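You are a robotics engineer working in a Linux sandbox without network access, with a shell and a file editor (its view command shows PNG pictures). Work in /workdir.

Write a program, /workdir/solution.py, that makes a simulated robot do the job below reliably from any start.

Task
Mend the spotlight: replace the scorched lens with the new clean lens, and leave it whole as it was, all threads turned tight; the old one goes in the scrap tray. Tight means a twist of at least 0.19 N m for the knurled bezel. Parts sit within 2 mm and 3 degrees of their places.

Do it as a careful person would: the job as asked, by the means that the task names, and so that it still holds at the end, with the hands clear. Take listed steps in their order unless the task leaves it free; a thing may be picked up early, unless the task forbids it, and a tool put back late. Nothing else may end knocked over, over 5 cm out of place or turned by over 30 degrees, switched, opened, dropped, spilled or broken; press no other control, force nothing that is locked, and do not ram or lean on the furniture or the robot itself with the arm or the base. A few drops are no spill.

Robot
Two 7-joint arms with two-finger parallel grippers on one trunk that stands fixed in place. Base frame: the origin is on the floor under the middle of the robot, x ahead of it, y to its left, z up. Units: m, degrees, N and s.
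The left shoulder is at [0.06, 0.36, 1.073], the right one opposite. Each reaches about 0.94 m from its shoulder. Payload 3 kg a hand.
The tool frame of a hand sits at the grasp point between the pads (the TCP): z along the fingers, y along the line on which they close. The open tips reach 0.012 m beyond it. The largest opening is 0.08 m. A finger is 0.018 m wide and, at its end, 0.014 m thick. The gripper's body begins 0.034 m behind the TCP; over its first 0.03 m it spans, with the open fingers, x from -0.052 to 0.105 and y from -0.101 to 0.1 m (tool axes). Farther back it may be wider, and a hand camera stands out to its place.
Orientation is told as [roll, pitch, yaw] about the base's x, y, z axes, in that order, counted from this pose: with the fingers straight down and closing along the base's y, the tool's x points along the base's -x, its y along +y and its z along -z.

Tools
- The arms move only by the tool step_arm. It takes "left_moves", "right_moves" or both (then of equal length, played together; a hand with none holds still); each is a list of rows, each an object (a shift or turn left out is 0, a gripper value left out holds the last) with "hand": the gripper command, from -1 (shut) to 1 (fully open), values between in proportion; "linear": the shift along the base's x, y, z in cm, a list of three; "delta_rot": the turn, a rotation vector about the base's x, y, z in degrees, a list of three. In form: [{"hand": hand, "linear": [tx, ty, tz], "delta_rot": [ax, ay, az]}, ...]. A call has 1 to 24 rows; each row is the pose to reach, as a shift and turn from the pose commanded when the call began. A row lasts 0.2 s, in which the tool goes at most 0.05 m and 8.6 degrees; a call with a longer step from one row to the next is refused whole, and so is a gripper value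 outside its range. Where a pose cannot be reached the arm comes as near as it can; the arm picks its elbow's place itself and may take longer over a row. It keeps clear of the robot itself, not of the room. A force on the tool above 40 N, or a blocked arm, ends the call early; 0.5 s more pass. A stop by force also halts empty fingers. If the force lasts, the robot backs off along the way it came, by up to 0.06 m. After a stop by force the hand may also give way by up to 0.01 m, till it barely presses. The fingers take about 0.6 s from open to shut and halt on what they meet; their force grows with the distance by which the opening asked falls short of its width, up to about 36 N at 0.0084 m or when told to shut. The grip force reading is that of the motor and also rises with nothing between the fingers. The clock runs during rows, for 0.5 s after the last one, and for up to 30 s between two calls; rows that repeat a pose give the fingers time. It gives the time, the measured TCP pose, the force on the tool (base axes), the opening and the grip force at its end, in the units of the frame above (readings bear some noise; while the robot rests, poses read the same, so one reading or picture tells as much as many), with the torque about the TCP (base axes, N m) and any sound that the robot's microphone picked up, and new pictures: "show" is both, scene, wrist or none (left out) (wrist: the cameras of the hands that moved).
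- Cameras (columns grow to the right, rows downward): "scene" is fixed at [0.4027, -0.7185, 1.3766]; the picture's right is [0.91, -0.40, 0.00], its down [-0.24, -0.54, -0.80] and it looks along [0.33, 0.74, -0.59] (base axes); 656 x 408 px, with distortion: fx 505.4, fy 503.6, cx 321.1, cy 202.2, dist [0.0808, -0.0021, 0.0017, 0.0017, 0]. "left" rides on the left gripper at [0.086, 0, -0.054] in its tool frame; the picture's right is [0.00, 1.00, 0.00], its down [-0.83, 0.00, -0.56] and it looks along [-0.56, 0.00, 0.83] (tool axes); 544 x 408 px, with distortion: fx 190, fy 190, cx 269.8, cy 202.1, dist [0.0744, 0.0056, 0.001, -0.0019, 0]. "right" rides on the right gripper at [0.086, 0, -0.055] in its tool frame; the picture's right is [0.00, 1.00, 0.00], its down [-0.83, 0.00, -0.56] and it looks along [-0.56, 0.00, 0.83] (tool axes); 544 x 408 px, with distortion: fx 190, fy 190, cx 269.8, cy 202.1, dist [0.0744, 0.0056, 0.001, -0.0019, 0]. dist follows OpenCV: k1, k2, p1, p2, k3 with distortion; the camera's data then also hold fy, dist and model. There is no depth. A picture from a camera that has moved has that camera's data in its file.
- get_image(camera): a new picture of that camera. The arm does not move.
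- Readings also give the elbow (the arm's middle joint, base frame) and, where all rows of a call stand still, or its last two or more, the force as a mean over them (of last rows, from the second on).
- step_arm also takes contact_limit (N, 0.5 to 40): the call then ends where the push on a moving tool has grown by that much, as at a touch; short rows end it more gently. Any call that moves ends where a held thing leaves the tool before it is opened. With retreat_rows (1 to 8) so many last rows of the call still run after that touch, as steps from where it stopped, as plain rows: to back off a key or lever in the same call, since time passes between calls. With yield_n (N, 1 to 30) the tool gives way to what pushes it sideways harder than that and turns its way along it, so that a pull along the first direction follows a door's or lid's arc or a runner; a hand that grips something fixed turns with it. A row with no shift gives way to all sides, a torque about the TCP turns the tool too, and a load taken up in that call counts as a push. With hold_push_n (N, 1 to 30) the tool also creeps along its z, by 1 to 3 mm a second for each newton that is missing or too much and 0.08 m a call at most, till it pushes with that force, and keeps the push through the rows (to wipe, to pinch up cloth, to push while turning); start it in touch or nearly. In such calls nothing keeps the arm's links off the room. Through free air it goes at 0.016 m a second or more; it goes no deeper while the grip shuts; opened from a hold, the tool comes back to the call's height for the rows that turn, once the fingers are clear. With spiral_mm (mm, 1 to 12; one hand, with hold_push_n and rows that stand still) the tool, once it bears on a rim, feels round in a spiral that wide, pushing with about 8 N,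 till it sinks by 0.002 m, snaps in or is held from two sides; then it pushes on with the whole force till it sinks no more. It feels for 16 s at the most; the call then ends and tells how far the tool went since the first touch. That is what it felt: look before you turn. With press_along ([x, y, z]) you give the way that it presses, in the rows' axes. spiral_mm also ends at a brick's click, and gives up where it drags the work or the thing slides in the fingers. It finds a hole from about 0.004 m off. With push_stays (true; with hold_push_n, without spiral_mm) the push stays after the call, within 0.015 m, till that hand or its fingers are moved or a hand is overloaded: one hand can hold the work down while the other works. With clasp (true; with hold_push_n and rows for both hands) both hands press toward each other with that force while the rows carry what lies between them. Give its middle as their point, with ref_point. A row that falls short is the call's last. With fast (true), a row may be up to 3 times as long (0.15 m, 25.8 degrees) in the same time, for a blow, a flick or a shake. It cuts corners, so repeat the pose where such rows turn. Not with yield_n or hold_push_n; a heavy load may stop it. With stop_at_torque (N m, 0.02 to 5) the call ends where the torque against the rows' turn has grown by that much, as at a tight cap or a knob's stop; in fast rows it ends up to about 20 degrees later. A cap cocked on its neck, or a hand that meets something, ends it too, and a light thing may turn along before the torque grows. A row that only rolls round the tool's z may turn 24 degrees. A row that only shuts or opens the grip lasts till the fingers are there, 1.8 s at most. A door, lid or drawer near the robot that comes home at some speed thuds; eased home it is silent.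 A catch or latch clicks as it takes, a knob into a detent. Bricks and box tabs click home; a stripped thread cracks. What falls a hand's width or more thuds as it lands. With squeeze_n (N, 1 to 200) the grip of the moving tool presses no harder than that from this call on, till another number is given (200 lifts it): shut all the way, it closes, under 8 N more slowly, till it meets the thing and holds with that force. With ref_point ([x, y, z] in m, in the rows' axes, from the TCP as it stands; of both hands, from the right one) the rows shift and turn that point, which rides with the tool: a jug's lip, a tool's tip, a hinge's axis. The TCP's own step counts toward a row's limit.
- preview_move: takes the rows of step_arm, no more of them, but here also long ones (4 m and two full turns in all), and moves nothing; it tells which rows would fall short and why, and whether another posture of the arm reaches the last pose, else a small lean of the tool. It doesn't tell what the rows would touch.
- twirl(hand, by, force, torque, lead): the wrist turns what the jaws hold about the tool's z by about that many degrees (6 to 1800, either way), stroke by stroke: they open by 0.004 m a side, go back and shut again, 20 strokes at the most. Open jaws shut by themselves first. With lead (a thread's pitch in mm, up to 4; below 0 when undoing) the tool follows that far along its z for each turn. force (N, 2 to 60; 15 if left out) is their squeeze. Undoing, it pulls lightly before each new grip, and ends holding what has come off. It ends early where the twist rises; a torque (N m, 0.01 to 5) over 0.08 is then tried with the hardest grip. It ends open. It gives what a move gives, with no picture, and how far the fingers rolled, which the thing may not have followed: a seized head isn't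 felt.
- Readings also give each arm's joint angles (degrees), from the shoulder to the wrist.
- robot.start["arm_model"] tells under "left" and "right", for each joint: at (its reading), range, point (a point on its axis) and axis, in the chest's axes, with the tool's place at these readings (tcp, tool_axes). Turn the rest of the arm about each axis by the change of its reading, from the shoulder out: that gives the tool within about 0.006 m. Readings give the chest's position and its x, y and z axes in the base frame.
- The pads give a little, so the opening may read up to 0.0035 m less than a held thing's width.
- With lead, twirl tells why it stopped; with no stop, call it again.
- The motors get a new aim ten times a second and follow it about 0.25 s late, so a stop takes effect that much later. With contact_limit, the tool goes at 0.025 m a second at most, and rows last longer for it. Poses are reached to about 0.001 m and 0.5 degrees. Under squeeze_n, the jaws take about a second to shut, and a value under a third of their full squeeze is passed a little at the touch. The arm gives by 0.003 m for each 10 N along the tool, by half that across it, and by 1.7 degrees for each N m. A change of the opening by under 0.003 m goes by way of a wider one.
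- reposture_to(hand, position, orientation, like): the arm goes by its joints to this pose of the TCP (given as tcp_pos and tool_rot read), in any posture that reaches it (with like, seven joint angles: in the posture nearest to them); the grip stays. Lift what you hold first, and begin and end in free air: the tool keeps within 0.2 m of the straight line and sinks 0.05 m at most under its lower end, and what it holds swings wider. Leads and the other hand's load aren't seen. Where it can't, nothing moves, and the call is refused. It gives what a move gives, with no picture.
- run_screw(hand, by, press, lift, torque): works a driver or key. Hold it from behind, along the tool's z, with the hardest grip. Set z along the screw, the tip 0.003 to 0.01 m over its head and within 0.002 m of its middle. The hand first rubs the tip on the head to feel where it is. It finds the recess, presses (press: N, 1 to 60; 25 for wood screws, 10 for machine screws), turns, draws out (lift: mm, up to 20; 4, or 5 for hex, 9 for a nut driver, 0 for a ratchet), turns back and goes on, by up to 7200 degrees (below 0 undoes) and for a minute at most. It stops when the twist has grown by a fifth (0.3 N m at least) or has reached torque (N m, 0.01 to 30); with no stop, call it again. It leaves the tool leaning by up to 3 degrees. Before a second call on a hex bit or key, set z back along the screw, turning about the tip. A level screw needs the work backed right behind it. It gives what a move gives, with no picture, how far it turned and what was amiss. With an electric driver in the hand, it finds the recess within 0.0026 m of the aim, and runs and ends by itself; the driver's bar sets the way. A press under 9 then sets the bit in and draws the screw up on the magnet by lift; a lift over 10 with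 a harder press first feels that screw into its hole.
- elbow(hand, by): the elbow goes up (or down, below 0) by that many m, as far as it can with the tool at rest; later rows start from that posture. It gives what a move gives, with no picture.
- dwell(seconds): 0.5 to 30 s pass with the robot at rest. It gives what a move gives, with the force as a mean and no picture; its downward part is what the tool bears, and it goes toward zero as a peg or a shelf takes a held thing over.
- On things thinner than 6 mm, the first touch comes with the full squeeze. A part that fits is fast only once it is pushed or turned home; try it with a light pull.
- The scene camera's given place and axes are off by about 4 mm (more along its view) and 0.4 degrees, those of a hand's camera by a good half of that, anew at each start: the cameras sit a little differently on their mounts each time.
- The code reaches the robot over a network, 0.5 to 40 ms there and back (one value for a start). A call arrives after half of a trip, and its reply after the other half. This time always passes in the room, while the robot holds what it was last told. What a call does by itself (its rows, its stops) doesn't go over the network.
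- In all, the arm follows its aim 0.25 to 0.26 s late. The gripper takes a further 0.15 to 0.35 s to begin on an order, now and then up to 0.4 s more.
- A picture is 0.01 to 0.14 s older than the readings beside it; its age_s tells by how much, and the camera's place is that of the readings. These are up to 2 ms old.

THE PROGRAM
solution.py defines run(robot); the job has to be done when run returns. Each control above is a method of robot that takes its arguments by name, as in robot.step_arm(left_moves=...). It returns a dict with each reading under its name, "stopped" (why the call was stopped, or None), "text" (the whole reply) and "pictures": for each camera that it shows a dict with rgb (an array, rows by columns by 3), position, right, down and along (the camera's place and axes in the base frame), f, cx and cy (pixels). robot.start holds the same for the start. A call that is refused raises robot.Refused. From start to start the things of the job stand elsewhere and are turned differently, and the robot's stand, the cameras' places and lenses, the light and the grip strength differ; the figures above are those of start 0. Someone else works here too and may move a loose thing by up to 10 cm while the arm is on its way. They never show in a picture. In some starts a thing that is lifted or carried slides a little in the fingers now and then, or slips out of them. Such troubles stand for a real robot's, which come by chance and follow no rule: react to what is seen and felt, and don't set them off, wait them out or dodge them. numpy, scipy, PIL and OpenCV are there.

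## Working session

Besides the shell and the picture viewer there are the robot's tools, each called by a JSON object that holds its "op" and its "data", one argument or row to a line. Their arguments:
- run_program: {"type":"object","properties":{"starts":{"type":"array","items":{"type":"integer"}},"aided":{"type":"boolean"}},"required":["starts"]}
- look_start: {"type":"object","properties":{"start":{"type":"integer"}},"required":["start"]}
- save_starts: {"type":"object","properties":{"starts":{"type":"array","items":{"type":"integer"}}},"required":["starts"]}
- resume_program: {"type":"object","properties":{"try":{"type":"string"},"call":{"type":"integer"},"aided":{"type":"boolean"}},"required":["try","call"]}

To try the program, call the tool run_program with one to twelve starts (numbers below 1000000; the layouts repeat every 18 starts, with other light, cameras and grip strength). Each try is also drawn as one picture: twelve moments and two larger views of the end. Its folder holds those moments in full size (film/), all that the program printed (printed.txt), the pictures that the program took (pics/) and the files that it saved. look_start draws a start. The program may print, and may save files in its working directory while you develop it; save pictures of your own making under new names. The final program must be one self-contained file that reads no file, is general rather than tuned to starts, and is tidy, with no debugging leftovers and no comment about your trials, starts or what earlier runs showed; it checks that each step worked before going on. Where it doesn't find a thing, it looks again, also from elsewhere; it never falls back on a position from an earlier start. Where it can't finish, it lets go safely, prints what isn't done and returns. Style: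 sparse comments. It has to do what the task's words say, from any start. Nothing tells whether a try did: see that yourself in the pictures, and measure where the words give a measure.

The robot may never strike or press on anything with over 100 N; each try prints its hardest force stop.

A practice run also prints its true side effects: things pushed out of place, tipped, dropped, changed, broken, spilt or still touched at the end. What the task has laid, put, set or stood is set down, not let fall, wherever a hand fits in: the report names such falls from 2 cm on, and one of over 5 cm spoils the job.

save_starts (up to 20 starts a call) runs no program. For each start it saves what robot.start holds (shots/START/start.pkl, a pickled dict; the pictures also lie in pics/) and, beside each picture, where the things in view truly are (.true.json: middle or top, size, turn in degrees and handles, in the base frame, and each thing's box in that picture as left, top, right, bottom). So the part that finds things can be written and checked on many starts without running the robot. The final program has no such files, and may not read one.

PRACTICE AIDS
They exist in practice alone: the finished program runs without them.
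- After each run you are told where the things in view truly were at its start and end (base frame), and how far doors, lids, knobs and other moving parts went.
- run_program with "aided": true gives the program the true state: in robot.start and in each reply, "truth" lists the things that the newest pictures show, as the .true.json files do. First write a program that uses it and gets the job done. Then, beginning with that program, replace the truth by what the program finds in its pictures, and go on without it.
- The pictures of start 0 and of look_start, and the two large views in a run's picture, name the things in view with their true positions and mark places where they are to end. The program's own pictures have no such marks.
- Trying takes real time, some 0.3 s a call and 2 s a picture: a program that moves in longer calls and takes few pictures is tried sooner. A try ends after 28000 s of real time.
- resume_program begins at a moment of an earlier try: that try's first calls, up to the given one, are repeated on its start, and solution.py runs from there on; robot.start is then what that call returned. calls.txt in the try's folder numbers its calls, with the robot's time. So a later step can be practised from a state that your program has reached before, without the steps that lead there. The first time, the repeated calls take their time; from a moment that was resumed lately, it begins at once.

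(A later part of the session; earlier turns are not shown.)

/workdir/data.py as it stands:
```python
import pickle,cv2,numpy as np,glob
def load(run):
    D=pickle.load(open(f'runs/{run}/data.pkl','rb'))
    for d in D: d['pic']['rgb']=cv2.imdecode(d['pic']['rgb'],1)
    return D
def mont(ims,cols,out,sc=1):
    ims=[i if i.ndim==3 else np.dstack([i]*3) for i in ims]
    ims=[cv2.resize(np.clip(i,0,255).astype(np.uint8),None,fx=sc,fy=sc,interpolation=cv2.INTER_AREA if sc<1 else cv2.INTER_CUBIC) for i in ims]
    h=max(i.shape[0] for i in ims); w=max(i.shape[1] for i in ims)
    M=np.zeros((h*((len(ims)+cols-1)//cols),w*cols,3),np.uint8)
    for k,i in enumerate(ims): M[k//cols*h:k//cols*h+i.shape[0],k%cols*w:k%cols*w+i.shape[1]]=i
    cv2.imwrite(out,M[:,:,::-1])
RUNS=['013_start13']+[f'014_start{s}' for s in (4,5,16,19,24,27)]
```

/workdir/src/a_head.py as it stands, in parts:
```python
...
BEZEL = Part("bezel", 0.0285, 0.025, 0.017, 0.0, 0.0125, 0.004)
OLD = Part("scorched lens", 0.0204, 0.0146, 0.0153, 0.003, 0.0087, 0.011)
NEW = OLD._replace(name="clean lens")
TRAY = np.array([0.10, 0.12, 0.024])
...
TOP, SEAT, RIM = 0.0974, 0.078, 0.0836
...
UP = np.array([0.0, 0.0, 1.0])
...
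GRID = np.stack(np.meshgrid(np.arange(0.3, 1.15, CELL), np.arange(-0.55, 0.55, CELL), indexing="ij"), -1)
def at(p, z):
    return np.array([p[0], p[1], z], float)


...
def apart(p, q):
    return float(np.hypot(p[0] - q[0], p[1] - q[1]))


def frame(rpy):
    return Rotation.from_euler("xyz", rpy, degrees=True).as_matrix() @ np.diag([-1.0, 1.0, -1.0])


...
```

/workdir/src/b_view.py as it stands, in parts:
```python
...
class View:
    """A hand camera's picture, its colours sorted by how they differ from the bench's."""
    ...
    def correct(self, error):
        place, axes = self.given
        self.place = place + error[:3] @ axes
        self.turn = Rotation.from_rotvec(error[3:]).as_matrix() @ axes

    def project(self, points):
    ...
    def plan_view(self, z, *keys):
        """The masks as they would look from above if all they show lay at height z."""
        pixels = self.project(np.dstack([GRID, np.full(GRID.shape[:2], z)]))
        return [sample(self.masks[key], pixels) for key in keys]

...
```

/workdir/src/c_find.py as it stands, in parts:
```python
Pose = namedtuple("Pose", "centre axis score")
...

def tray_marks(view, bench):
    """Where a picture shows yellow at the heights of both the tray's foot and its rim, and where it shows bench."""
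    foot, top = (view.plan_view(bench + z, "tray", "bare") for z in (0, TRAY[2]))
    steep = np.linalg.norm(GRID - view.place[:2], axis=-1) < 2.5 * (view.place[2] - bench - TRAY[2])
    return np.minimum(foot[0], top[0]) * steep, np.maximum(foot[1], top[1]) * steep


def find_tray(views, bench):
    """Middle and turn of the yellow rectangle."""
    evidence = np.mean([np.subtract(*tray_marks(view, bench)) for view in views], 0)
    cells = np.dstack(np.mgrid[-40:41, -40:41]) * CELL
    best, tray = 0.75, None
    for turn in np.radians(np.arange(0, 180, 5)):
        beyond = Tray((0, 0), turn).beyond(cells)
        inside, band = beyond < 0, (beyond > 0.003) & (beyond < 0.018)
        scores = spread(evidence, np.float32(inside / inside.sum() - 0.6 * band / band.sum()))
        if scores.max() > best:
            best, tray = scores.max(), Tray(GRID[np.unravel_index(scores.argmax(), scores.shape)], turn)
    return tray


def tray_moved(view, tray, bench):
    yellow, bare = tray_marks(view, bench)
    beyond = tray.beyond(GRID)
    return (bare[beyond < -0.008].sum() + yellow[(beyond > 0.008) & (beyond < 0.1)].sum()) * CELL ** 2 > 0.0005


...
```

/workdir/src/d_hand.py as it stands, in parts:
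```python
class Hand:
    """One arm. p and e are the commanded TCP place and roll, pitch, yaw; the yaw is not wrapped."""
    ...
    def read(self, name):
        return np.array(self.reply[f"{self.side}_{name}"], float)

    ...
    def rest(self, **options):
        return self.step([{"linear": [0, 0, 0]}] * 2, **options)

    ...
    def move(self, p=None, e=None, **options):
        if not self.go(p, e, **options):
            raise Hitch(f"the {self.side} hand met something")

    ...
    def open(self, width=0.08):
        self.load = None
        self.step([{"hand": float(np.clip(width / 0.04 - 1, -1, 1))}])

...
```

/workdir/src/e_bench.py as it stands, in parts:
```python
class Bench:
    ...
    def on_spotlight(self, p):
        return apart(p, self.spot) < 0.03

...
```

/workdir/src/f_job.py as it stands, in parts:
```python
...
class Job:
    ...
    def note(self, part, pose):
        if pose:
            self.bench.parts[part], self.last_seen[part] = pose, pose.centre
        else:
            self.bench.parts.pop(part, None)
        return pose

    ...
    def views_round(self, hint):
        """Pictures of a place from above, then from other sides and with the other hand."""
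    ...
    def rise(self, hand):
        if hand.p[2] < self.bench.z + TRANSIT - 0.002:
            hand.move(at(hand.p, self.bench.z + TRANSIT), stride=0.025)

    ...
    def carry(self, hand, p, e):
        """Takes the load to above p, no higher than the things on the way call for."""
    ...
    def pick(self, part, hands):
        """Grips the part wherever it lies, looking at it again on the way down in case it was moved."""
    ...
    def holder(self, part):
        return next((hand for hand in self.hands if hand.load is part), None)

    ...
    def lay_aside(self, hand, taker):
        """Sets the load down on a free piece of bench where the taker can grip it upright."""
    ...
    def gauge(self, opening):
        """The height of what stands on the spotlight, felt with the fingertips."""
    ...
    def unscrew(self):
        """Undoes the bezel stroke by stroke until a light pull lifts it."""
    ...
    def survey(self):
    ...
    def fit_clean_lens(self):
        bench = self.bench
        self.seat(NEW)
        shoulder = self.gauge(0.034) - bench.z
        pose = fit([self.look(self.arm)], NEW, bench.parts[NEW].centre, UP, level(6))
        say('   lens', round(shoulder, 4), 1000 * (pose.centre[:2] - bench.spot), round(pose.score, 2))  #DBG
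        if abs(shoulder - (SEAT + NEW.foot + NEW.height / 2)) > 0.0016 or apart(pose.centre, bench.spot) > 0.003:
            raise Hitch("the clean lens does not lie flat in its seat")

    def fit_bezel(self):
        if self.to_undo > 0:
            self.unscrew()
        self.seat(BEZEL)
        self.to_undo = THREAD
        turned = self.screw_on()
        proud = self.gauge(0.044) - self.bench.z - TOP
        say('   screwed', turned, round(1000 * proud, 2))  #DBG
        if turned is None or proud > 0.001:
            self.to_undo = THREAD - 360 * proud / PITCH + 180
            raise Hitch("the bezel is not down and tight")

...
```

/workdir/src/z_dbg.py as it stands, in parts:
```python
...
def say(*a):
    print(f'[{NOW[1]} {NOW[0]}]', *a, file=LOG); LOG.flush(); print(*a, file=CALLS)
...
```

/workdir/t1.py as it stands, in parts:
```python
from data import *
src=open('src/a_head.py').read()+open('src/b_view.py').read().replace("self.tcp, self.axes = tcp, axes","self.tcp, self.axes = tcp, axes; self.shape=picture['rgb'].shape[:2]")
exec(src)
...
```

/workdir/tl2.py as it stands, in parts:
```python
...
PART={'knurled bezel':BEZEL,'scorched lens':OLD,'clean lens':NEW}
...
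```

View /workdir/tmp/a.png

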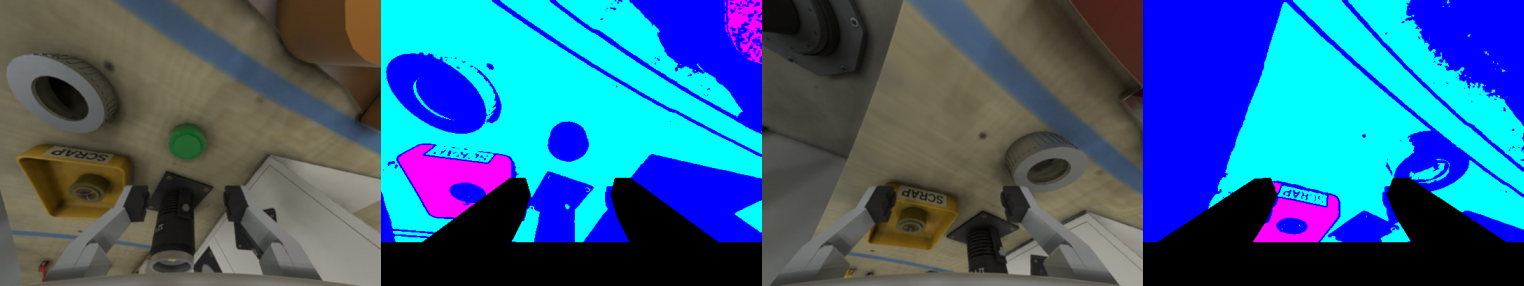

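```bash
cd /workdir && cat > ed.py <<'EOF'
def rep(f,a,b,n=1):
    f={'a':'src/a_head.py','b':'src/b_view.py','c':'src/c_find.py','d':'src/d_hand.py','e':'src/e_bench.py','f':'src/f_job.py'}.get(f,f)
    s=open(f).read(); assert s.count(a)>=1,(f,a); assert n==0 or s.count(a)==n,(f,a,s.count(a)); open(f,'w').write(s.replace(a,b))
def between(f,a,b,new):
    f={'a':'src/a_head.py','b':'src/b_view.py','c':'src/c_find.py','d':'src/d_hand.py','e':'src/e_bench.py','f':'src/f_job.py'}.get(f,f)
    s=open(f).read(); i=s.index(a); j=s.index(b,i) if b else len(s); open(f,'w').write(s[:i]+new+s[j:])
EOF
python - <<'EOF'
from ed import *
between('c','def tray_marks','def find_tray','''def tray_marks(view, bench):
    """Where a picture shows yellow at the heights of both the tray's foot and its rim, and where bench at each."""
    foot, top = (view.plan_view(bench + z, "tray", "bare") for z in (0, TRAY[2]))
    steep = np.linalg.norm(GRID - view.place[:2], axis=-1) < 2.5 * (view.place[2] - bench - TRAY[2])
    return np.minimum(foot[0], top[0]) * steep, foot[1] * steep, top[1] * steep


''')
rep('c','''    evidence = np.mean([np.subtract(*tray_marks(view, bench)) for view in views], 0)
''','''    marks = [tray_marks(view, bench) for view in views]
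    evidence = np.mean([yellow - np.maximum(*bare) for yellow, *bare in marks], 0)
''')
rep('c','''    yellow, bare = tray_marks(view, bench)
''','''    yellow, _, bare = tray_marks(view, bench)
''')
rep('f','self.gauge(0.034)','self.gauge(0.036)')
rep('f','> 0.0016 or apart','> 0.0022 or apart')
rep('f','proud > 0.001:','proud > 0.0013:')
EOF
cat > x_drop.py <<'EOF'

def run(robot):
    job = Job(robot); rng = np.random.default_rng(int(abs(robot.start['left_tcp_pos'][0]) * 1e6))
    NAMES = {BEZEL: 'knurled bezel', OLD: 'scorched lens', NEW: 'clean lens'}
    T = {}
    look0 = Hand.look
    def look(self):
        v = look0(self)
        for t in self.reply.get('truth') or []: T[t['name']] = t
        return v
    Hand.look = look
    job.survey(); job.unscrew(); arm, bench = job.arm, job.bench
    def locate(views, part, hint=None):
        t = T[NAMES[part]]; return Pose(np.array(t['centre']), UP, 1)
    bench.locate = locate
    def drop(hand, part):
        d = rng.uniform(0.008, 0.04); a = rng.uniform(100, 260)
        p = at(bench.spot + d * np.array([np.cos(np.radians(a)), np.sin(np.radians(a))]), bench.z + TOP + hand.hang)
        before = T[NAMES[part]]['tilt']
        job.carry(hand, p, np.array([0, hand.lean, hand.e[2]]))
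        hand.open(); hand.rest(); hand.rest()
        job.rise(hand); T.pop(NAMES[part]); hand.move(hand.p + UP * 0.06); job.look(hand)
        t = T.get(NAMES[part])
        if not t:
            for _ in job.views_round(at(bench.spot, 0)):
                t = T.get(NAMES[part])
                if t: break
        say('DROP', part.name, 'off', round(1000 * d), 'dir', round(a), 'tilt0', before, '->', t and (t['centre'], t['tilt'], 'dist', round(1000 * apart(t['centre'], bench.spot))))
        if not t or t['centre'][2] < 0.7: return False
        c = np.array(t['centre'])
        if t['tilt'] > 3 or bench.on_spotlight(c):
            for _ in zip(range(3), job.views_round(c)): pass
        job.note(part, Pose(c, UP, 0))
        return min(t['tilt'], 180 - t['tilt']) < 20
    for part in (BEZEL, OLD, NEW):
        for k in range(3):
            try:
                hand = job.holder(part) or job.pick(part, job.hands)
                if hand is not arm: job.lay_aside(hand, arm); hand = job.pick(part, [arm])
                if not drop(hand, part): break
            except Hitch as h:
                say('HITCH', repr(h))
                for hand in job.hands: hand.open()
                break
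        if part is not NEW and part in bench.parts and bench.on_spotlight(bench.parts[part].centre):
            try: job.lay_aside(job.pick(part, job.hands), arm)
            except Hitch as h: say('HITCH', repr(h))
EOF
python build.py dbg x_drop.py
```

```text
1127 lines
```

{"op": "run_program", "data": {
  "starts": [44,45,46,47,48,49],
  "aided": true
}}

```text
start 44: the program ran to its end; ended at 280 s after 187 calls; force stops 0; side effects: ps bezel on the floor; picture: runs/020_start44/film.png
truly, at the start (base frame, m): clean lens middle [0.712, 0.087, 0.749], turned -4.0 degrees; knurled bezel middle [0.765, -0.01, 0.825], turned -90.0 degrees; scorched lens middle [0.765, -0.01, 0.827], turned -90.0 degrees; scrap top [0.653, -0.132, 0.744], turned -86.0 degrees; red tape gun middle [0.734, 0.256, 0.769], turned 2.0 degrees; red plug middle [0.585, -0.359, 0.746], turned -90.0 degrees; yellow plug middle [0.629, -0.302, 0.746], turned -90.0 degrees; glow paint jar middle [0.67, 0.38, 0.767], turned -90.0 degrees; blue plug middle [0.673, -0.314, 0.746], turned -90.0 degrees; scrap tray middle [0.653, -0.132, 0.752], turned -86.0 degrees; cobweb pack middle [0.77, 0.38, 0.758], turned -2.0 degrees; green plug middle [0.717, -0.352, 0.746], turned -90.0 degrees; marking tape roll middle [0.87, 0.38, 0.752], turned 0.0 degrees
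truly, at the end (base frame, m): clean lens middle [0.759, 0.138, 0.749], turned -138.0 degrees; knurled bezel middle [0.347, -0.853, 0.03], turned -38.0 degrees; scorched lens middle [0.748, -0.017, 0.833], turned 71.0 degrees; scrap top [0.651, -0.141, 0.744], turned -88.0 degrees; scrap tray middle [0.651, -0.141, 0.752], turned -88.0 degrees; red tape gun middle [0.734, 0.256, 0.769], turned 2.0 degrees; spotlight leaflet middle [1.057, 0.049, 0.873], turned -79.0 degrees; blue plug middle [0.673, -0.314, 0.746], turned -90.0 degrees; yellow plug middle [0.629, -0.302, 0.746], turned -90.0 degrees; wall kit carton back bottom flap middle [0.626, 0.55, 0.751], turned to 0.0 degrees (shut 90.0, open 0.0); wall kit carton right bottom flap middle [0.63, 0.52, 0.744], turned to -0.0 degrees (shut 90.0, open 0.0); glow paint jar middle [0.67, 0.38, 0.767], turned -90.0 degrees; green plug middle [0.717, -0.352, 0.746], turned -90.0 degrees; cobweb pack middle [0.77, 0.38, 0.758], turned -2.0 degrees; wall kit carton right wall middle [0.715, 0.52, 0.744], turned to 2.0 degrees (shut 90.0, open 0.0); wall kit carton back wall middle [0.715, 0.55, 0.751], turned to 178.0 degrees (shut 90.0, open 0.0)
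truly, parts that move: wall kit carton right bottom flap turns from 90 (shut) to 0 (open) degrees: -0 at the start, -0 to -0 on the way, -0 at the end; wall kit carton right wall turns from 90 (shut) to 0 (open) degrees: 2 at the start, 2 to 2 on the way, 2 at the end; wall kit carton back bottom flap turns from 90 (shut) to 0 (open) degrees: 0 at the start, 0 to 0 on the way, 0 at the end; wall kit carton back wall turns from 90 (shut) to 0 (open) degrees: 178 at the start, 178 to 178 on the way, 178 at the end; wall kit carton front bottom flap turns from 90 (shut) to 0 (open) degrees: 0 at the start, 0 to 0 on the way, 0 at the end; wall kit carton right top flap turns from 90 (shut) to 0 (open) degrees: -0 at the start, -0 to -0 on the way, -0 at the end; wall kit carton back top flap turns from 90 (shut) to 0 (open) degrees: 0 at the start, 0 to 0 on the way, 0 at the end

start 45: the program ran to its end; ended at 252 s after 172 calls; force stops 0; side effects: none; picture: runs/020_start45/film.png
truly, at the start (base frame, m): clean lens middle [0.583, -0.069, 0.749], turned 173.0 degrees; knurled bezel middle [0.765, -0.11, 0.825], turned -90.0 degrees; scorched lens middle [0.765, -0.11, 0.827], turned -90.0 degrees; scrap top [0.625, -0.186, 0.744], turned -76.0 degrees; red plug middle [0.585, -0.459, 0.746], turned -90.0 degrees; yellow plug middle [0.629, -0.402, 0.746], turned -90.0 degrees; scrap tray middle [0.625, -0.186, 0.752], turned -76.0 degrees; blue plug middle [0.673, -0.414, 0.746], turned -90.0 degrees; green plug middle [0.717, -0.452, 0.746], turned -90.0 degrees
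truly, at the end (base frame, m): clean lens middle [0.764, -0.102, 0.833], turned 170.0 degrees; knurled bezel middle [0.772, -0.445, 0.768], turned 101.0 degrees; scorched lens middle [0.7, -0.101, 0.749], turned -62.0 degrees; scrap top [0.616, -0.187, 0.744], turned -72.0 degrees; scrap tray middle [0.616, -0.187, 0.752], turned -72.0 degrees; spotlight leaflet middle [1.025, -0.164, 0.873], turned -98.0 degrees; red tape gun middle [0.734, 0.156, 0.769], turned 2.0 degrees; wall kit carton back bottom flap middle [0.626, 0.45, 0.751], turned to 0.0 degrees (shut 90.0, open 0.0); wall kit carton right bottom flap middle [0.63, 0.42, 0.744], turned to -0.0 degrees (shut 90.0, open 0.0); blue plug middle [0.673, -0.414, 0.746], turned -90.0 degrees; yellow plug middle [0.629, -0.402, 0.746], turned -90.0 degrees; wall kit carton front bottom flap middle [0.626, 0.6, 0.742], turned to 0.0 degrees (shut 90.0, open 0.0); wall kit carton left bottom flap middle [0.63, 0.63, 0.748], turned to 0.0 degrees (shut 90.0, open 0.0); green plug middle [0.717, -0.452, 0.746], turned -90.0 degrees; glow paint jar middle [0.67, 0.28, 0.767], turned -90.0 degrees; wall kit carton back wall middle [0.715, 0.45, 0.751], turned to 178.0 degrees (shut 90.0, open 0.0)
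truly, parts that move: wall kit carton right bottom flap turns from 90 (shut) to 0 (open) degrees: -0 at the start, -0 to -0 on the way, -0 at the end; wall kit carton right wall turns from 90 (shut) to 0 (open) degrees: 2 at the start, 2 to 2 on the way, 2 at the end; wall kit carton back bottom flap turns from 90 (shut) to 0 (open) degrees: 0 at the start, 0 to 0 on the way, 0 at the end; wall kit carton back wall turns from 90 (shut) to 0 (open) degrees: 178 at the start, 178 to 178 on the way, 178 at the end; wall kit carton front bottom flap turns from 90 (shut) to 0 (open) degrees: 0 at the start, 0 to 0 on the way, 0 at the end; wall kit carton left bottom flap turns from 90 (shut) to 0 (open) degrees: 0 at the start, 0 to 0 on the way, 0 at the end

start 46: the program ran to its end; ended at 305 s after 209 calls; force stops 0; side effects: ps lens old was dropped, not set down; picture: runs/020_start46/film.png
truly, at the start (base frame, m): clean lens middle [0.775, 0.097, 0.749], turned 23.0 degrees; knurled bezel middle [0.765, -0.01, 0.825], turned -90.0 degrees; scorched lens middle [0.765, -0.01, 0.827], turned -90.0 degrees; scrap top [0.639, 0.035, 0.744], turned -166.0 degrees; yellow plug middle [0.629, -0.302, 0.746], turned -90.0 degrees; blue plug middle [0.673, -0.314, 0.746], turned -90.0 degrees; red plug middle [0.585, -0.359, 0.746], turned -90.0 degrees; green plug middle [0.717, -0.352, 0.746], turned -90.0 degrees; glow paint jar middle [0.67, 0.38, 0.767], turned -90.0 degrees; scrap tray middle [0.639, 0.035, 0.752], turned -166.0 degrees; red tape gun middle [0.734, 0.256, 0.769], turned 2.0 degrees
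truly, at the end (base frame, m): clean lens middle [0.764, 0.134, 0.761], turned -106.0 degrees; knurled bezel middle [0.636, 0.112, 0.768], turned 1.0 degrees; scorched lens middle [0.709, -0.051, 0.751], turned -1.0 degrees; scrap top [0.635, 0.034, 0.744], turned -167.0 degrees; scrap tray middle [0.635, 0.034, 0.752], turned -167.0 degrees; red tape gun middle [0.734, 0.256, 0.769], turned 2.0 degrees; spotlight leaflet middle [1.052, 0.031, 0.873], turned -93.0 degrees; blue plug middle [0.673, -0.314, 0.746], turned -90.0 degrees; yellow plug middle [0.629, -0.302, 0.746], turned -90.0 degrees; green plug middle [0.717, -0.352, 0.746], turned -90.0 degrees; cobweb pack middle [0.77, 0.38, 0.758], turned -2.0 degrees; red plug middle [0.585, -0.359, 0.746], turned -90.0 degrees; wall kit carton right wall middle [0.715, 0.52, 0.744], turned to 2.0 degrees (shut 90.0, open 0.0); wall kit carton back wall middle [0.715, 0.55, 0.751], turned to 178.0 degrees (shut 90.0, open 0.0)
truly, parts that move: wall kit carton right bottom flap turns from 90 (shut) to 0 (open) degrees: -0 at the start, -0 to -0 on the way, -0 at the end; wall kit carton right wall turns from 90 (shut) to 0 (open) degrees: 2 at the start, 2 to 2 on the way, 2 at the end; wall kit carton back bottom flap turns from 90 (shut) to 0 (open) degrees: 0 at the start, 0 to 0 on the way, 0 at the end; wall kit carton back wall turns from 90 (shut) to 0 (open) degrees: 178 at the start, 178 to 178 on the way, 178 at the end; wall kit carton right top flap turns from 90 (shut) to 0 (open) degrees: -0 at the start, -0 to -0 on the way, -0 at the end

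start 47: the program ran to its end; ended at 290 s after 209 calls; force stops 0; side effects: ps lens old was dropped, not set down; picture: runs/020_start47/film.png
truly, at the start (base frame, m): clean lens middle [0.633, 0.155, 0.749], turned -176.0 degrees; knurled bezel middle [0.765, 0.09, 0.825], turned -90.0 degrees; scorched lens middle [0.765, 0.09, 0.827], turned -90.0 degrees; scrap top [0.64, 0.0, 0.744], turned -104.0 degrees; yellow plug middle [0.629, -0.202, 0.746], turned -90.0 degrees; scrap tray middle [0.64, 0.0, 0.752], turned -104.0 degrees; red plug middle [0.585, -0.259, 0.746], turned -90.0 degrees; blue plug middle [0.673, -0.214, 0.746], turned -90.0 degrees; glow paint jar middle [0.67, 0.48, 0.767], turned -90.0 degrees; green plug middle [0.717, -0.252, 0.746], turned -90.0 degrees; red tape gun middle [0.734, 0.356, 0.769], turned 2.0 degrees
truly, at the end (base frame, m): clean lens middle [0.908, -0.023, 0.761], turned -11.0 degrees; knurled bezel middle [0.578, 0.153, 0.753], turned 43.0 degrees; scorched lens middle [0.623, 0.187, 0.749], turned -158.0 degrees; scrap top [0.637, 0.0, 0.744], turned -102.0 degrees; scrap tray middle [0.637, 0.0, 0.752], turned -102.0 degrees; blue plug middle [0.673, -0.214, 0.746], turned -90.0 degrees; yellow plug middle [0.629, -0.202, 0.746], turned -90.0 degrees; spotlight leaflet middle [1.039, 0.047, 0.873], turned -99.0 degrees; green plug middle [0.717, -0.252, 0.746], turned -90.0 degrees; red plug middle [0.585, -0.259, 0.746], turned -90.0 degrees; red tape gun middle [0.734, 0.356, 0.769], turned 2.0 degrees

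start 48: the program ran to its end; ended at 275 s after 197 calls; force stops 0; side effects: ps bezel on the floor; picture: runs/020_start48/film.png
truly, at the start (base frame, m): clean lens middle [0.803, 0.22, 0.749], turned -17.0 degrees; knurled bezel middle [0.765, 0.09, 0.825], turned -90.0 degrees; scorched lens middle [0.765, 0.09, 0.827], turned -90.0 degrees; scrap top [0.651, -0.044, 0.744], turned -81.0 degrees; red plug middle [0.585, -0.259, 0.746], turned -90.0 degrees; yellow plug middle [0.629, -0.202, 0.746], turned -90.0 degrees; blue plug middle [0.673, -0.214, 0.746], turned -90.0 degrees; scrap tray middle [0.651, -0.044, 0.752], turned -81.0 degrees; glow paint jar middle [0.67, 0.48, 0.767], turned -90.0 degrees; green plug middle [0.717, -0.252, 0.746], turned -90.0 degrees; red tape gun middle [0.734, 0.356, 0.769], turned 2.0 degrees
truly, at the end (base frame, m): clean lens middle [0.648, 0.032, 0.749], turned -30.0 degrees; scorched lens middle [0.591, 0.064, 0.749], turned -81.0 degrees; scrap top [0.648, -0.05, 0.744], turned -82.0 degrees; scrap tray middle [0.648, -0.05, 0.752], turned -82.0 degrees; yellow plug middle [0.629, -0.202, 0.746], turned -90.0 degrees; blue plug middle [0.673, -0.214, 0.746], turned -90.0 degrees; green plug middle [0.717, -0.252, 0.746], turned -90.0 degrees; red plug middle [0.585, -0.259, 0.746], turned -90.0 degrees; red tape gun middle [0.734, 0.356, 0.769], turned 2.0 degrees; spotlight leaflet middle [1.04, 0.172, 0.873], turned -95.0 degrees
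truly, parts that move: wall kit carton right bottom flap turns from 90 (shut) to 0 (open) degrees: -0 at the start, -0 to -0 on the way, -0 at the end; wall kit carton right wall turns from 90 (shut) to 0 (open) degrees: 2 at the start, 2 to 2 on the way, 2 at the end; wall kit carton right top flap turns from 90 (shut) to 0 (open) degrees: -0 at the start, -0 to -0 on the way, -0 at the end; wall kit carton back bottom flap turns from 90 (shut) to 0 (open) degrees: 0 at the start, 0 to 0 on the way, 0 at the end; wall kit carton back wall turns from 90 (shut) to 0 (open) degrees: 178 at the start, 178 to 178 on the way, 178 at the end

start 49: the program ran to its end; ended at 285 s after 206 calls; force stops 0; side effects: ps bezel on the floor; picture: runs/020_start49/film.png
truly, at the start (base frame, m): clean lens middle [0.754, 0.23, 0.749], turned 88.0 degrees; knurled bezel middle [0.815, 0.09, 0.825], turned -90.0 degrees; scorched lens middle [0.815, 0.09, 0.827], turned -90.0 degrees; scrap top [0.723, -0.058, 0.744], turned -84.0 degrees; yellow plug middle [0.679, -0.202, 0.746], turned -90.0 degrees; red plug middle [0.635, -0.259, 0.746], turned -90.0 degrees; blue plug middle [0.723, -0.214, 0.746], turned -90.0 degrees; green plug middle [0.767, -0.252, 0.746], turned -90.0 degrees; scrap tray middle [0.723, -0.058, 0.752], turned -84.0 degrees; red tape gun middle [0.784, 0.356, 0.769], turned 2.0 degrees; glow paint jar middle [0.72, 0.48, 0.767], turned -90.0 degrees
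truly, at the end (base frame, m): clean lens middle [0.612, -0.029, 0.761], turned 32.0 degrees; scorched lens middle [0.691, 0.069, 0.749], turned -121.0 degrees; scrap top [0.723, -0.058, 0.744], turned -84.0 degrees; scrap tray middle [0.723, -0.058, 0.752], turned -84.0 degrees; yellow plug middle [0.679, -0.202, 0.746], turned -90.0 degrees; blue plug middle [0.723, -0.214, 0.746], turned -90.0 degrees; red plug middle [0.635, -0.259, 0.746], turned -90.0 degrees; green plug middle [0.767, -0.252, 0.746], turned -90.0 degrees
truly, parts that move: wall kit carton right wall turns from 90 (shut) to 0 (open) degrees: 2 at the start, 2 to 2 on the way, 2 at the end; wall kit carton right bottom flap turns from 90 (shut) to 0 (open) degrees: -0 at the start, -0 to -0 on the way, -0 at the end; wall kit carton back wall turns from 90 (shut) to 0 (open) degrees: 178 at the start, 178 to 178 on the way, 178 at the end; wall kit carton back bottom flap turns from 90 (shut) to 0 (open) degrees: 0 at the start, 0 to 0 on the way, 0 at the end; wall kit carton back top flap turns from 90 (shut) to 0 (open) degrees: 0 at the start, 0 to 0 on the way, 0 at the end
```

```bash
cd /workdir; for s in 44 45 46 47 48 49; do echo "--- $s"; grep "DROP\|HITCH" runs/020_start$s/log.txt | cut -c1-170 ; done
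```

```text
--- 44
[75 108.5] DROP bezel off 33 dir 208 tilt0 0 -> ([0.347, -0.853, 0.03], 90, 'dist', 941)
[90 125.1] DROP scorched lens off 22 dir 237 tilt0 0 -> ([0.59, -0.065, 0.749], 180, 'dist', 184)
[113 164.3] DROP scorched lens off 17 dir 173 tilt0 180 -> ([0.748, -0.007, 0.833], 180, 'dist', 18)
[125 185.2] HITCH Hitch('the fingers did not close on the scorched lens')
[146 213.3] DROP clean lens off 24 dir 147 tilt0 0 -> ([0.7, 0.17, 0.749], 0, 'dist', 191)
[163 239.5] DROP clean lens off 38 dir 122 tilt0 0 -> ([0.548, 0.232, 0.749], 180, 'dist', 325)
[187 279.6] DROP clean lens off 30 dir 152 tilt0 180 -> ([0.759, 0.138, 0.749], 0, 'dist', 148)
--- 45
[68 103.5] DROP bezel off 21 dir 236 tilt0 0 -> ([0.772, -0.445, 0.768], 90, 'dist', 335)
[91 136.3] DROP scorched lens off 21 dir 152 tilt0 0 -> ([0.746, -0.102, 0.833], 0, 'dist', 21)
[105 160.2] HITCH Hitch('the fingers did not close on the scorched lens')
[139 201.4] DROP clean lens off 16 dir 238 tilt0 0 -> ([0.766, -0.119, 0.833], 10, 'dist', 9)
[166 240.5] DROP clean lens off 10 dir 134 tilt0 10 -> ([0.764, -0.102, 0.833], 20, 'dist', 8)
--- 46
[73 103.8] DROP bezel off 17 dir 124 tilt0 0 -> ([0.637, 0.112, 0.768], 141, 'dist', 177)
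[95 134.1] DROP scorched lens off 13 dir 168 tilt0 0 -> ([0.753, -0.008, 0.833], 0, 'dist', 12)
[122 173.2] DROP scorched lens off 27 dir 167 tilt0 0 -> ([0.693, 0.123, 0.749], 0, 'dist', 151)
[141 200.4] DROP scorched lens off 26 dir 213 tilt0 0 -> ([0.713, -0.043, 0.751], 7, 'dist', 61)
[194 283.7] DROP clean lens off 23 dir 157 tilt0 0 -> ([0.745, -0.002, 0.833], 0, 'dist', 22)
[207 303.4] HITCH Hitch('the fingers did not close on the clean lens')
--- 47
[72 103.6] DROP bezel off 33 dir 175 tilt0 0 -> ([0.578, 0.153, 0.753], 0, 'dist', 197)
[84 118.2] HITCH Hitch('the left hand met something on its way down')
[105 140.0] DROP scorched lens off 38 dir 154 tilt0 0 -> ([0.623, 0.179, 0.749], 180, 'dist', 167)
[135 179.3] DROP scorched lens off 29 dir 141 tilt0 180 -> ([0.623, 0.187, 0.749], 180, 'dist', 172)
[152 207.7] HITCH Hitch('the left hand met something on its way down')
[178 244.1] DROP clean lens off 18 dir 213 tilt0 0 -> ([0.75, 0.08, 0.833], 0, 'dist', 18)
[203 278.4] DROP clean lens off 31 dir 238 tilt0 0 -> ([0.908, -0.023, 0.761], 90, 'dist', 183)
--- 48
[72 99.7] DROP bezel off 19 dir 217 tilt0 0 -> ([-1.559, 1.703, 0.03], 90, 'dist', 2829)
[85 113.9] DROP scorched lens off 25 dir 229 tilt0 0 -> ([0.739, -0.017, 0.749], 0, 'dist', 110)
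[104 137.8] DROP scorched lens off 37 dir 204 tilt0 0 -> ([0.62, 0.019, 0.749], 0, 'dist', 162)
[118 161.0] HITCH Slipped(Part(name='scorched lens', radius=0.0204, height=0.0146, inner=0.0153, rise=0.003, foot=0.0087, grip=0.011), array([0.7464, 0.0748, 0.8716]))
[143 191.8] DROP clean lens off 9 dir 119 tilt0 0 -> ([0.765, 0.09, 0.827], 0, 'dist', 0)
[168 226.2] DROP clean lens off 27 dir 107 tilt0 0 -> ([0.657, 0.262, 0.749], 180, 'dist', 203)
[191 263.9] DROP clean lens off 30 dir 201 tilt0 180 -> ([0.648, 0.032, 0.749], 180, 'dist', 131)
--- 49
[76 104.6] DROP bezel off 23 dir 127 tilt0 0 -> ([-1.4, 1.74, 0.03], 90, 'dist', 2762)
[93 122.0] DROP scorched lens off 11 dir 235 tilt0 0 -> ([0.81, 0.082, 0.833], 0, 'dist', 9)
[123 160.3] DROP scorched lens off 8 dir 122 tilt0 0 -> ([0.807, 0.101, 0.833], 0, 'dist', 14)
[148 195.8] DROP scorched lens off 13 dir 143 tilt0 0 -> ([0.804, 0.097, 0.833], 0, 'dist', 13)
[200 273.8] DROP clean lens off 20 dir 217 tilt0 0 -> ([0.612, -0.029, 0.761], 90, 'dist', 235)
```

```bash
cd /workdir
cat > t8.py <<'EOF'
from tl2 import *
ims=[];seen=set()
for s in (44,45,46,47,48,49):
    for d in load(f'020_start{s}'):
        for t in d['truth'] or []:
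            if t['name'] in PART and t['centre'][2]>.7 and (t['tilt']>5 or (abs(t['centre'][2]-.833)<.0015 and d['load'] is None)):
                c=np.array(t['centre']); key=(s,t['name'],tuple(c.round(2)),t['tilt'])
                v=View(d['pic'],d['hue'],d['tcp'],frame(d['rot']),float(d['w'])); v.correct(d['err'])
                dist=np.linalg.norm(c-v.place); u=v.project(c)
                if key in seen or dist>.23 or d['load'] or not(40<u[0]<500 and 30<u[1]<240): continue
                seen.add(key)
                half=int(190*.045/dist); o=np.clip((u-half).astype(int),0,[544-2*half,408-2*half])
                im=cv2.resize(d['pic']['rgb'][o[1]:o[1]+2*half,o[0]:o[0]+2*half],(200,200),interpolation=cv2.INTER_CUBIC); im=cv2.convertScaleAbs(im,alpha=1.4)
                cv2.putText(im,f"{s}/{d['tag']} t{t['tilt']} d{dist:.2f}",(2,14),0,.5,(255,0,0),1); ims.append(im)
mont(ims,7,'tmp/a.png')
EOF
python t8.py; grep -B6 "HITCH Hitch('the left hand met" runs/020_start47/moves.txt | cut -c1-200 | sed 's/  */ /g'; grep -A8 "HITCH Slip" runs/020_start48/log.txt | grep truth | head -1
```

```text
80 l 113.4 15 {'contact_limit': 4} [0.577 0.1536 0.8012] [ 0.2 -0.1 28.4] F [-0.1 0. -1. ] Mz 0.01 w 0.08 
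81 l 114.3 2 {'show': 'wrist'} [0.577 0.154 0.8011] [ 0.2 -0.1 28.5] F [-0.3 -0.4 0.4] Mz -0.01 w 0.08 
 truth [('clean', [0.579, 0.203, 0.749], 0), ('knurl', [0.578, 0.153, 0.753], 0), ('scorc', [0.765, 0.09, 0.827], 0), ('scrap', [0.64, 0.0, 0.752], 0)]
82 l 115.1 1 [0.5771 0.1539 0.8011] [ 0.2 -0.1 28.5] F [-0.4 -0.3 -0.2] Mz -0.05 w 0.08 
83 l 115.8 1 [0.5778 0.153 0.8023] [ 0.3 -0.1 28.5] F [ 0.6 -0.4 -0.3] Mz 0.0 w 0.08 
84 l 118.2 10 {'contact_limit': 4} [0.5781 0.1531 0.7681] [ 0.3 -0.1 28.4] F [-0.1 -0.1 -0.2] Mz -0.02 w 0.08 ["stopped in row 9 (left hand): the force on the tool changed by as much as was asked; th
HITCH Hitch('the left hand met something on its way down')
--
148 l 202.8 14 {'contact_limit': 4} [0.6237 0.1876 0.8071] [ -0.1 30.3 -107.2] F [ 0.1 -0.1 -0.4] Mz 0.01 w 0.0629 
149 l 203.7 2 {'show': 'wrist'} [0.6237 0.1876 0.8072] [ -0.2 30.3 -107.2] F [ 0. -0.2 0. ] Mz -0.02 w 0.0629 
 truth [('clean', [0.58, 0.203, 0.749], 0), ('knurl', [0.578, 0.153, 0.753], 0), ('scorc', [0.623, 0.187, 0.749], 180), ('scrap', [0.64, 0.0, 0.752], 0)]
150 l 204.5 1 [0.6237 0.1876 0.8072] [ -0.2 30.3 -107.2] F [ 0.6 1.1 -0.9] Mz 0.02 w 0.0629 
151 l 205.2 1 [0.6231 0.1871 0.8072] [ -0.2 30.3 -107.2] F [-0.3 0.2 -0.9] Mz -0.04 w 0.0629 
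152 l 207.7 10 {'contact_limit': 4} [0.6231 0.1874 0.7729] [ -0.3 30.3 -107.2] F [-0.5 -0.2 0. ] Mz -0.02 w 0.0629 ["stopped in row 9 (left hand): the force on the tool changed by as much as was 
HITCH Hitch('the left hand met something on its way down')
[125 169.1]       truth [('clean', [0.803, 0.22, 0.749], 0), ('knurl', [-2.177, 2.153, 0.03], 90), ('scorc', [0.591, 0.064, 0.749], 0), ('scrap', [0.648, -0.05, 0.752], 0)]
```

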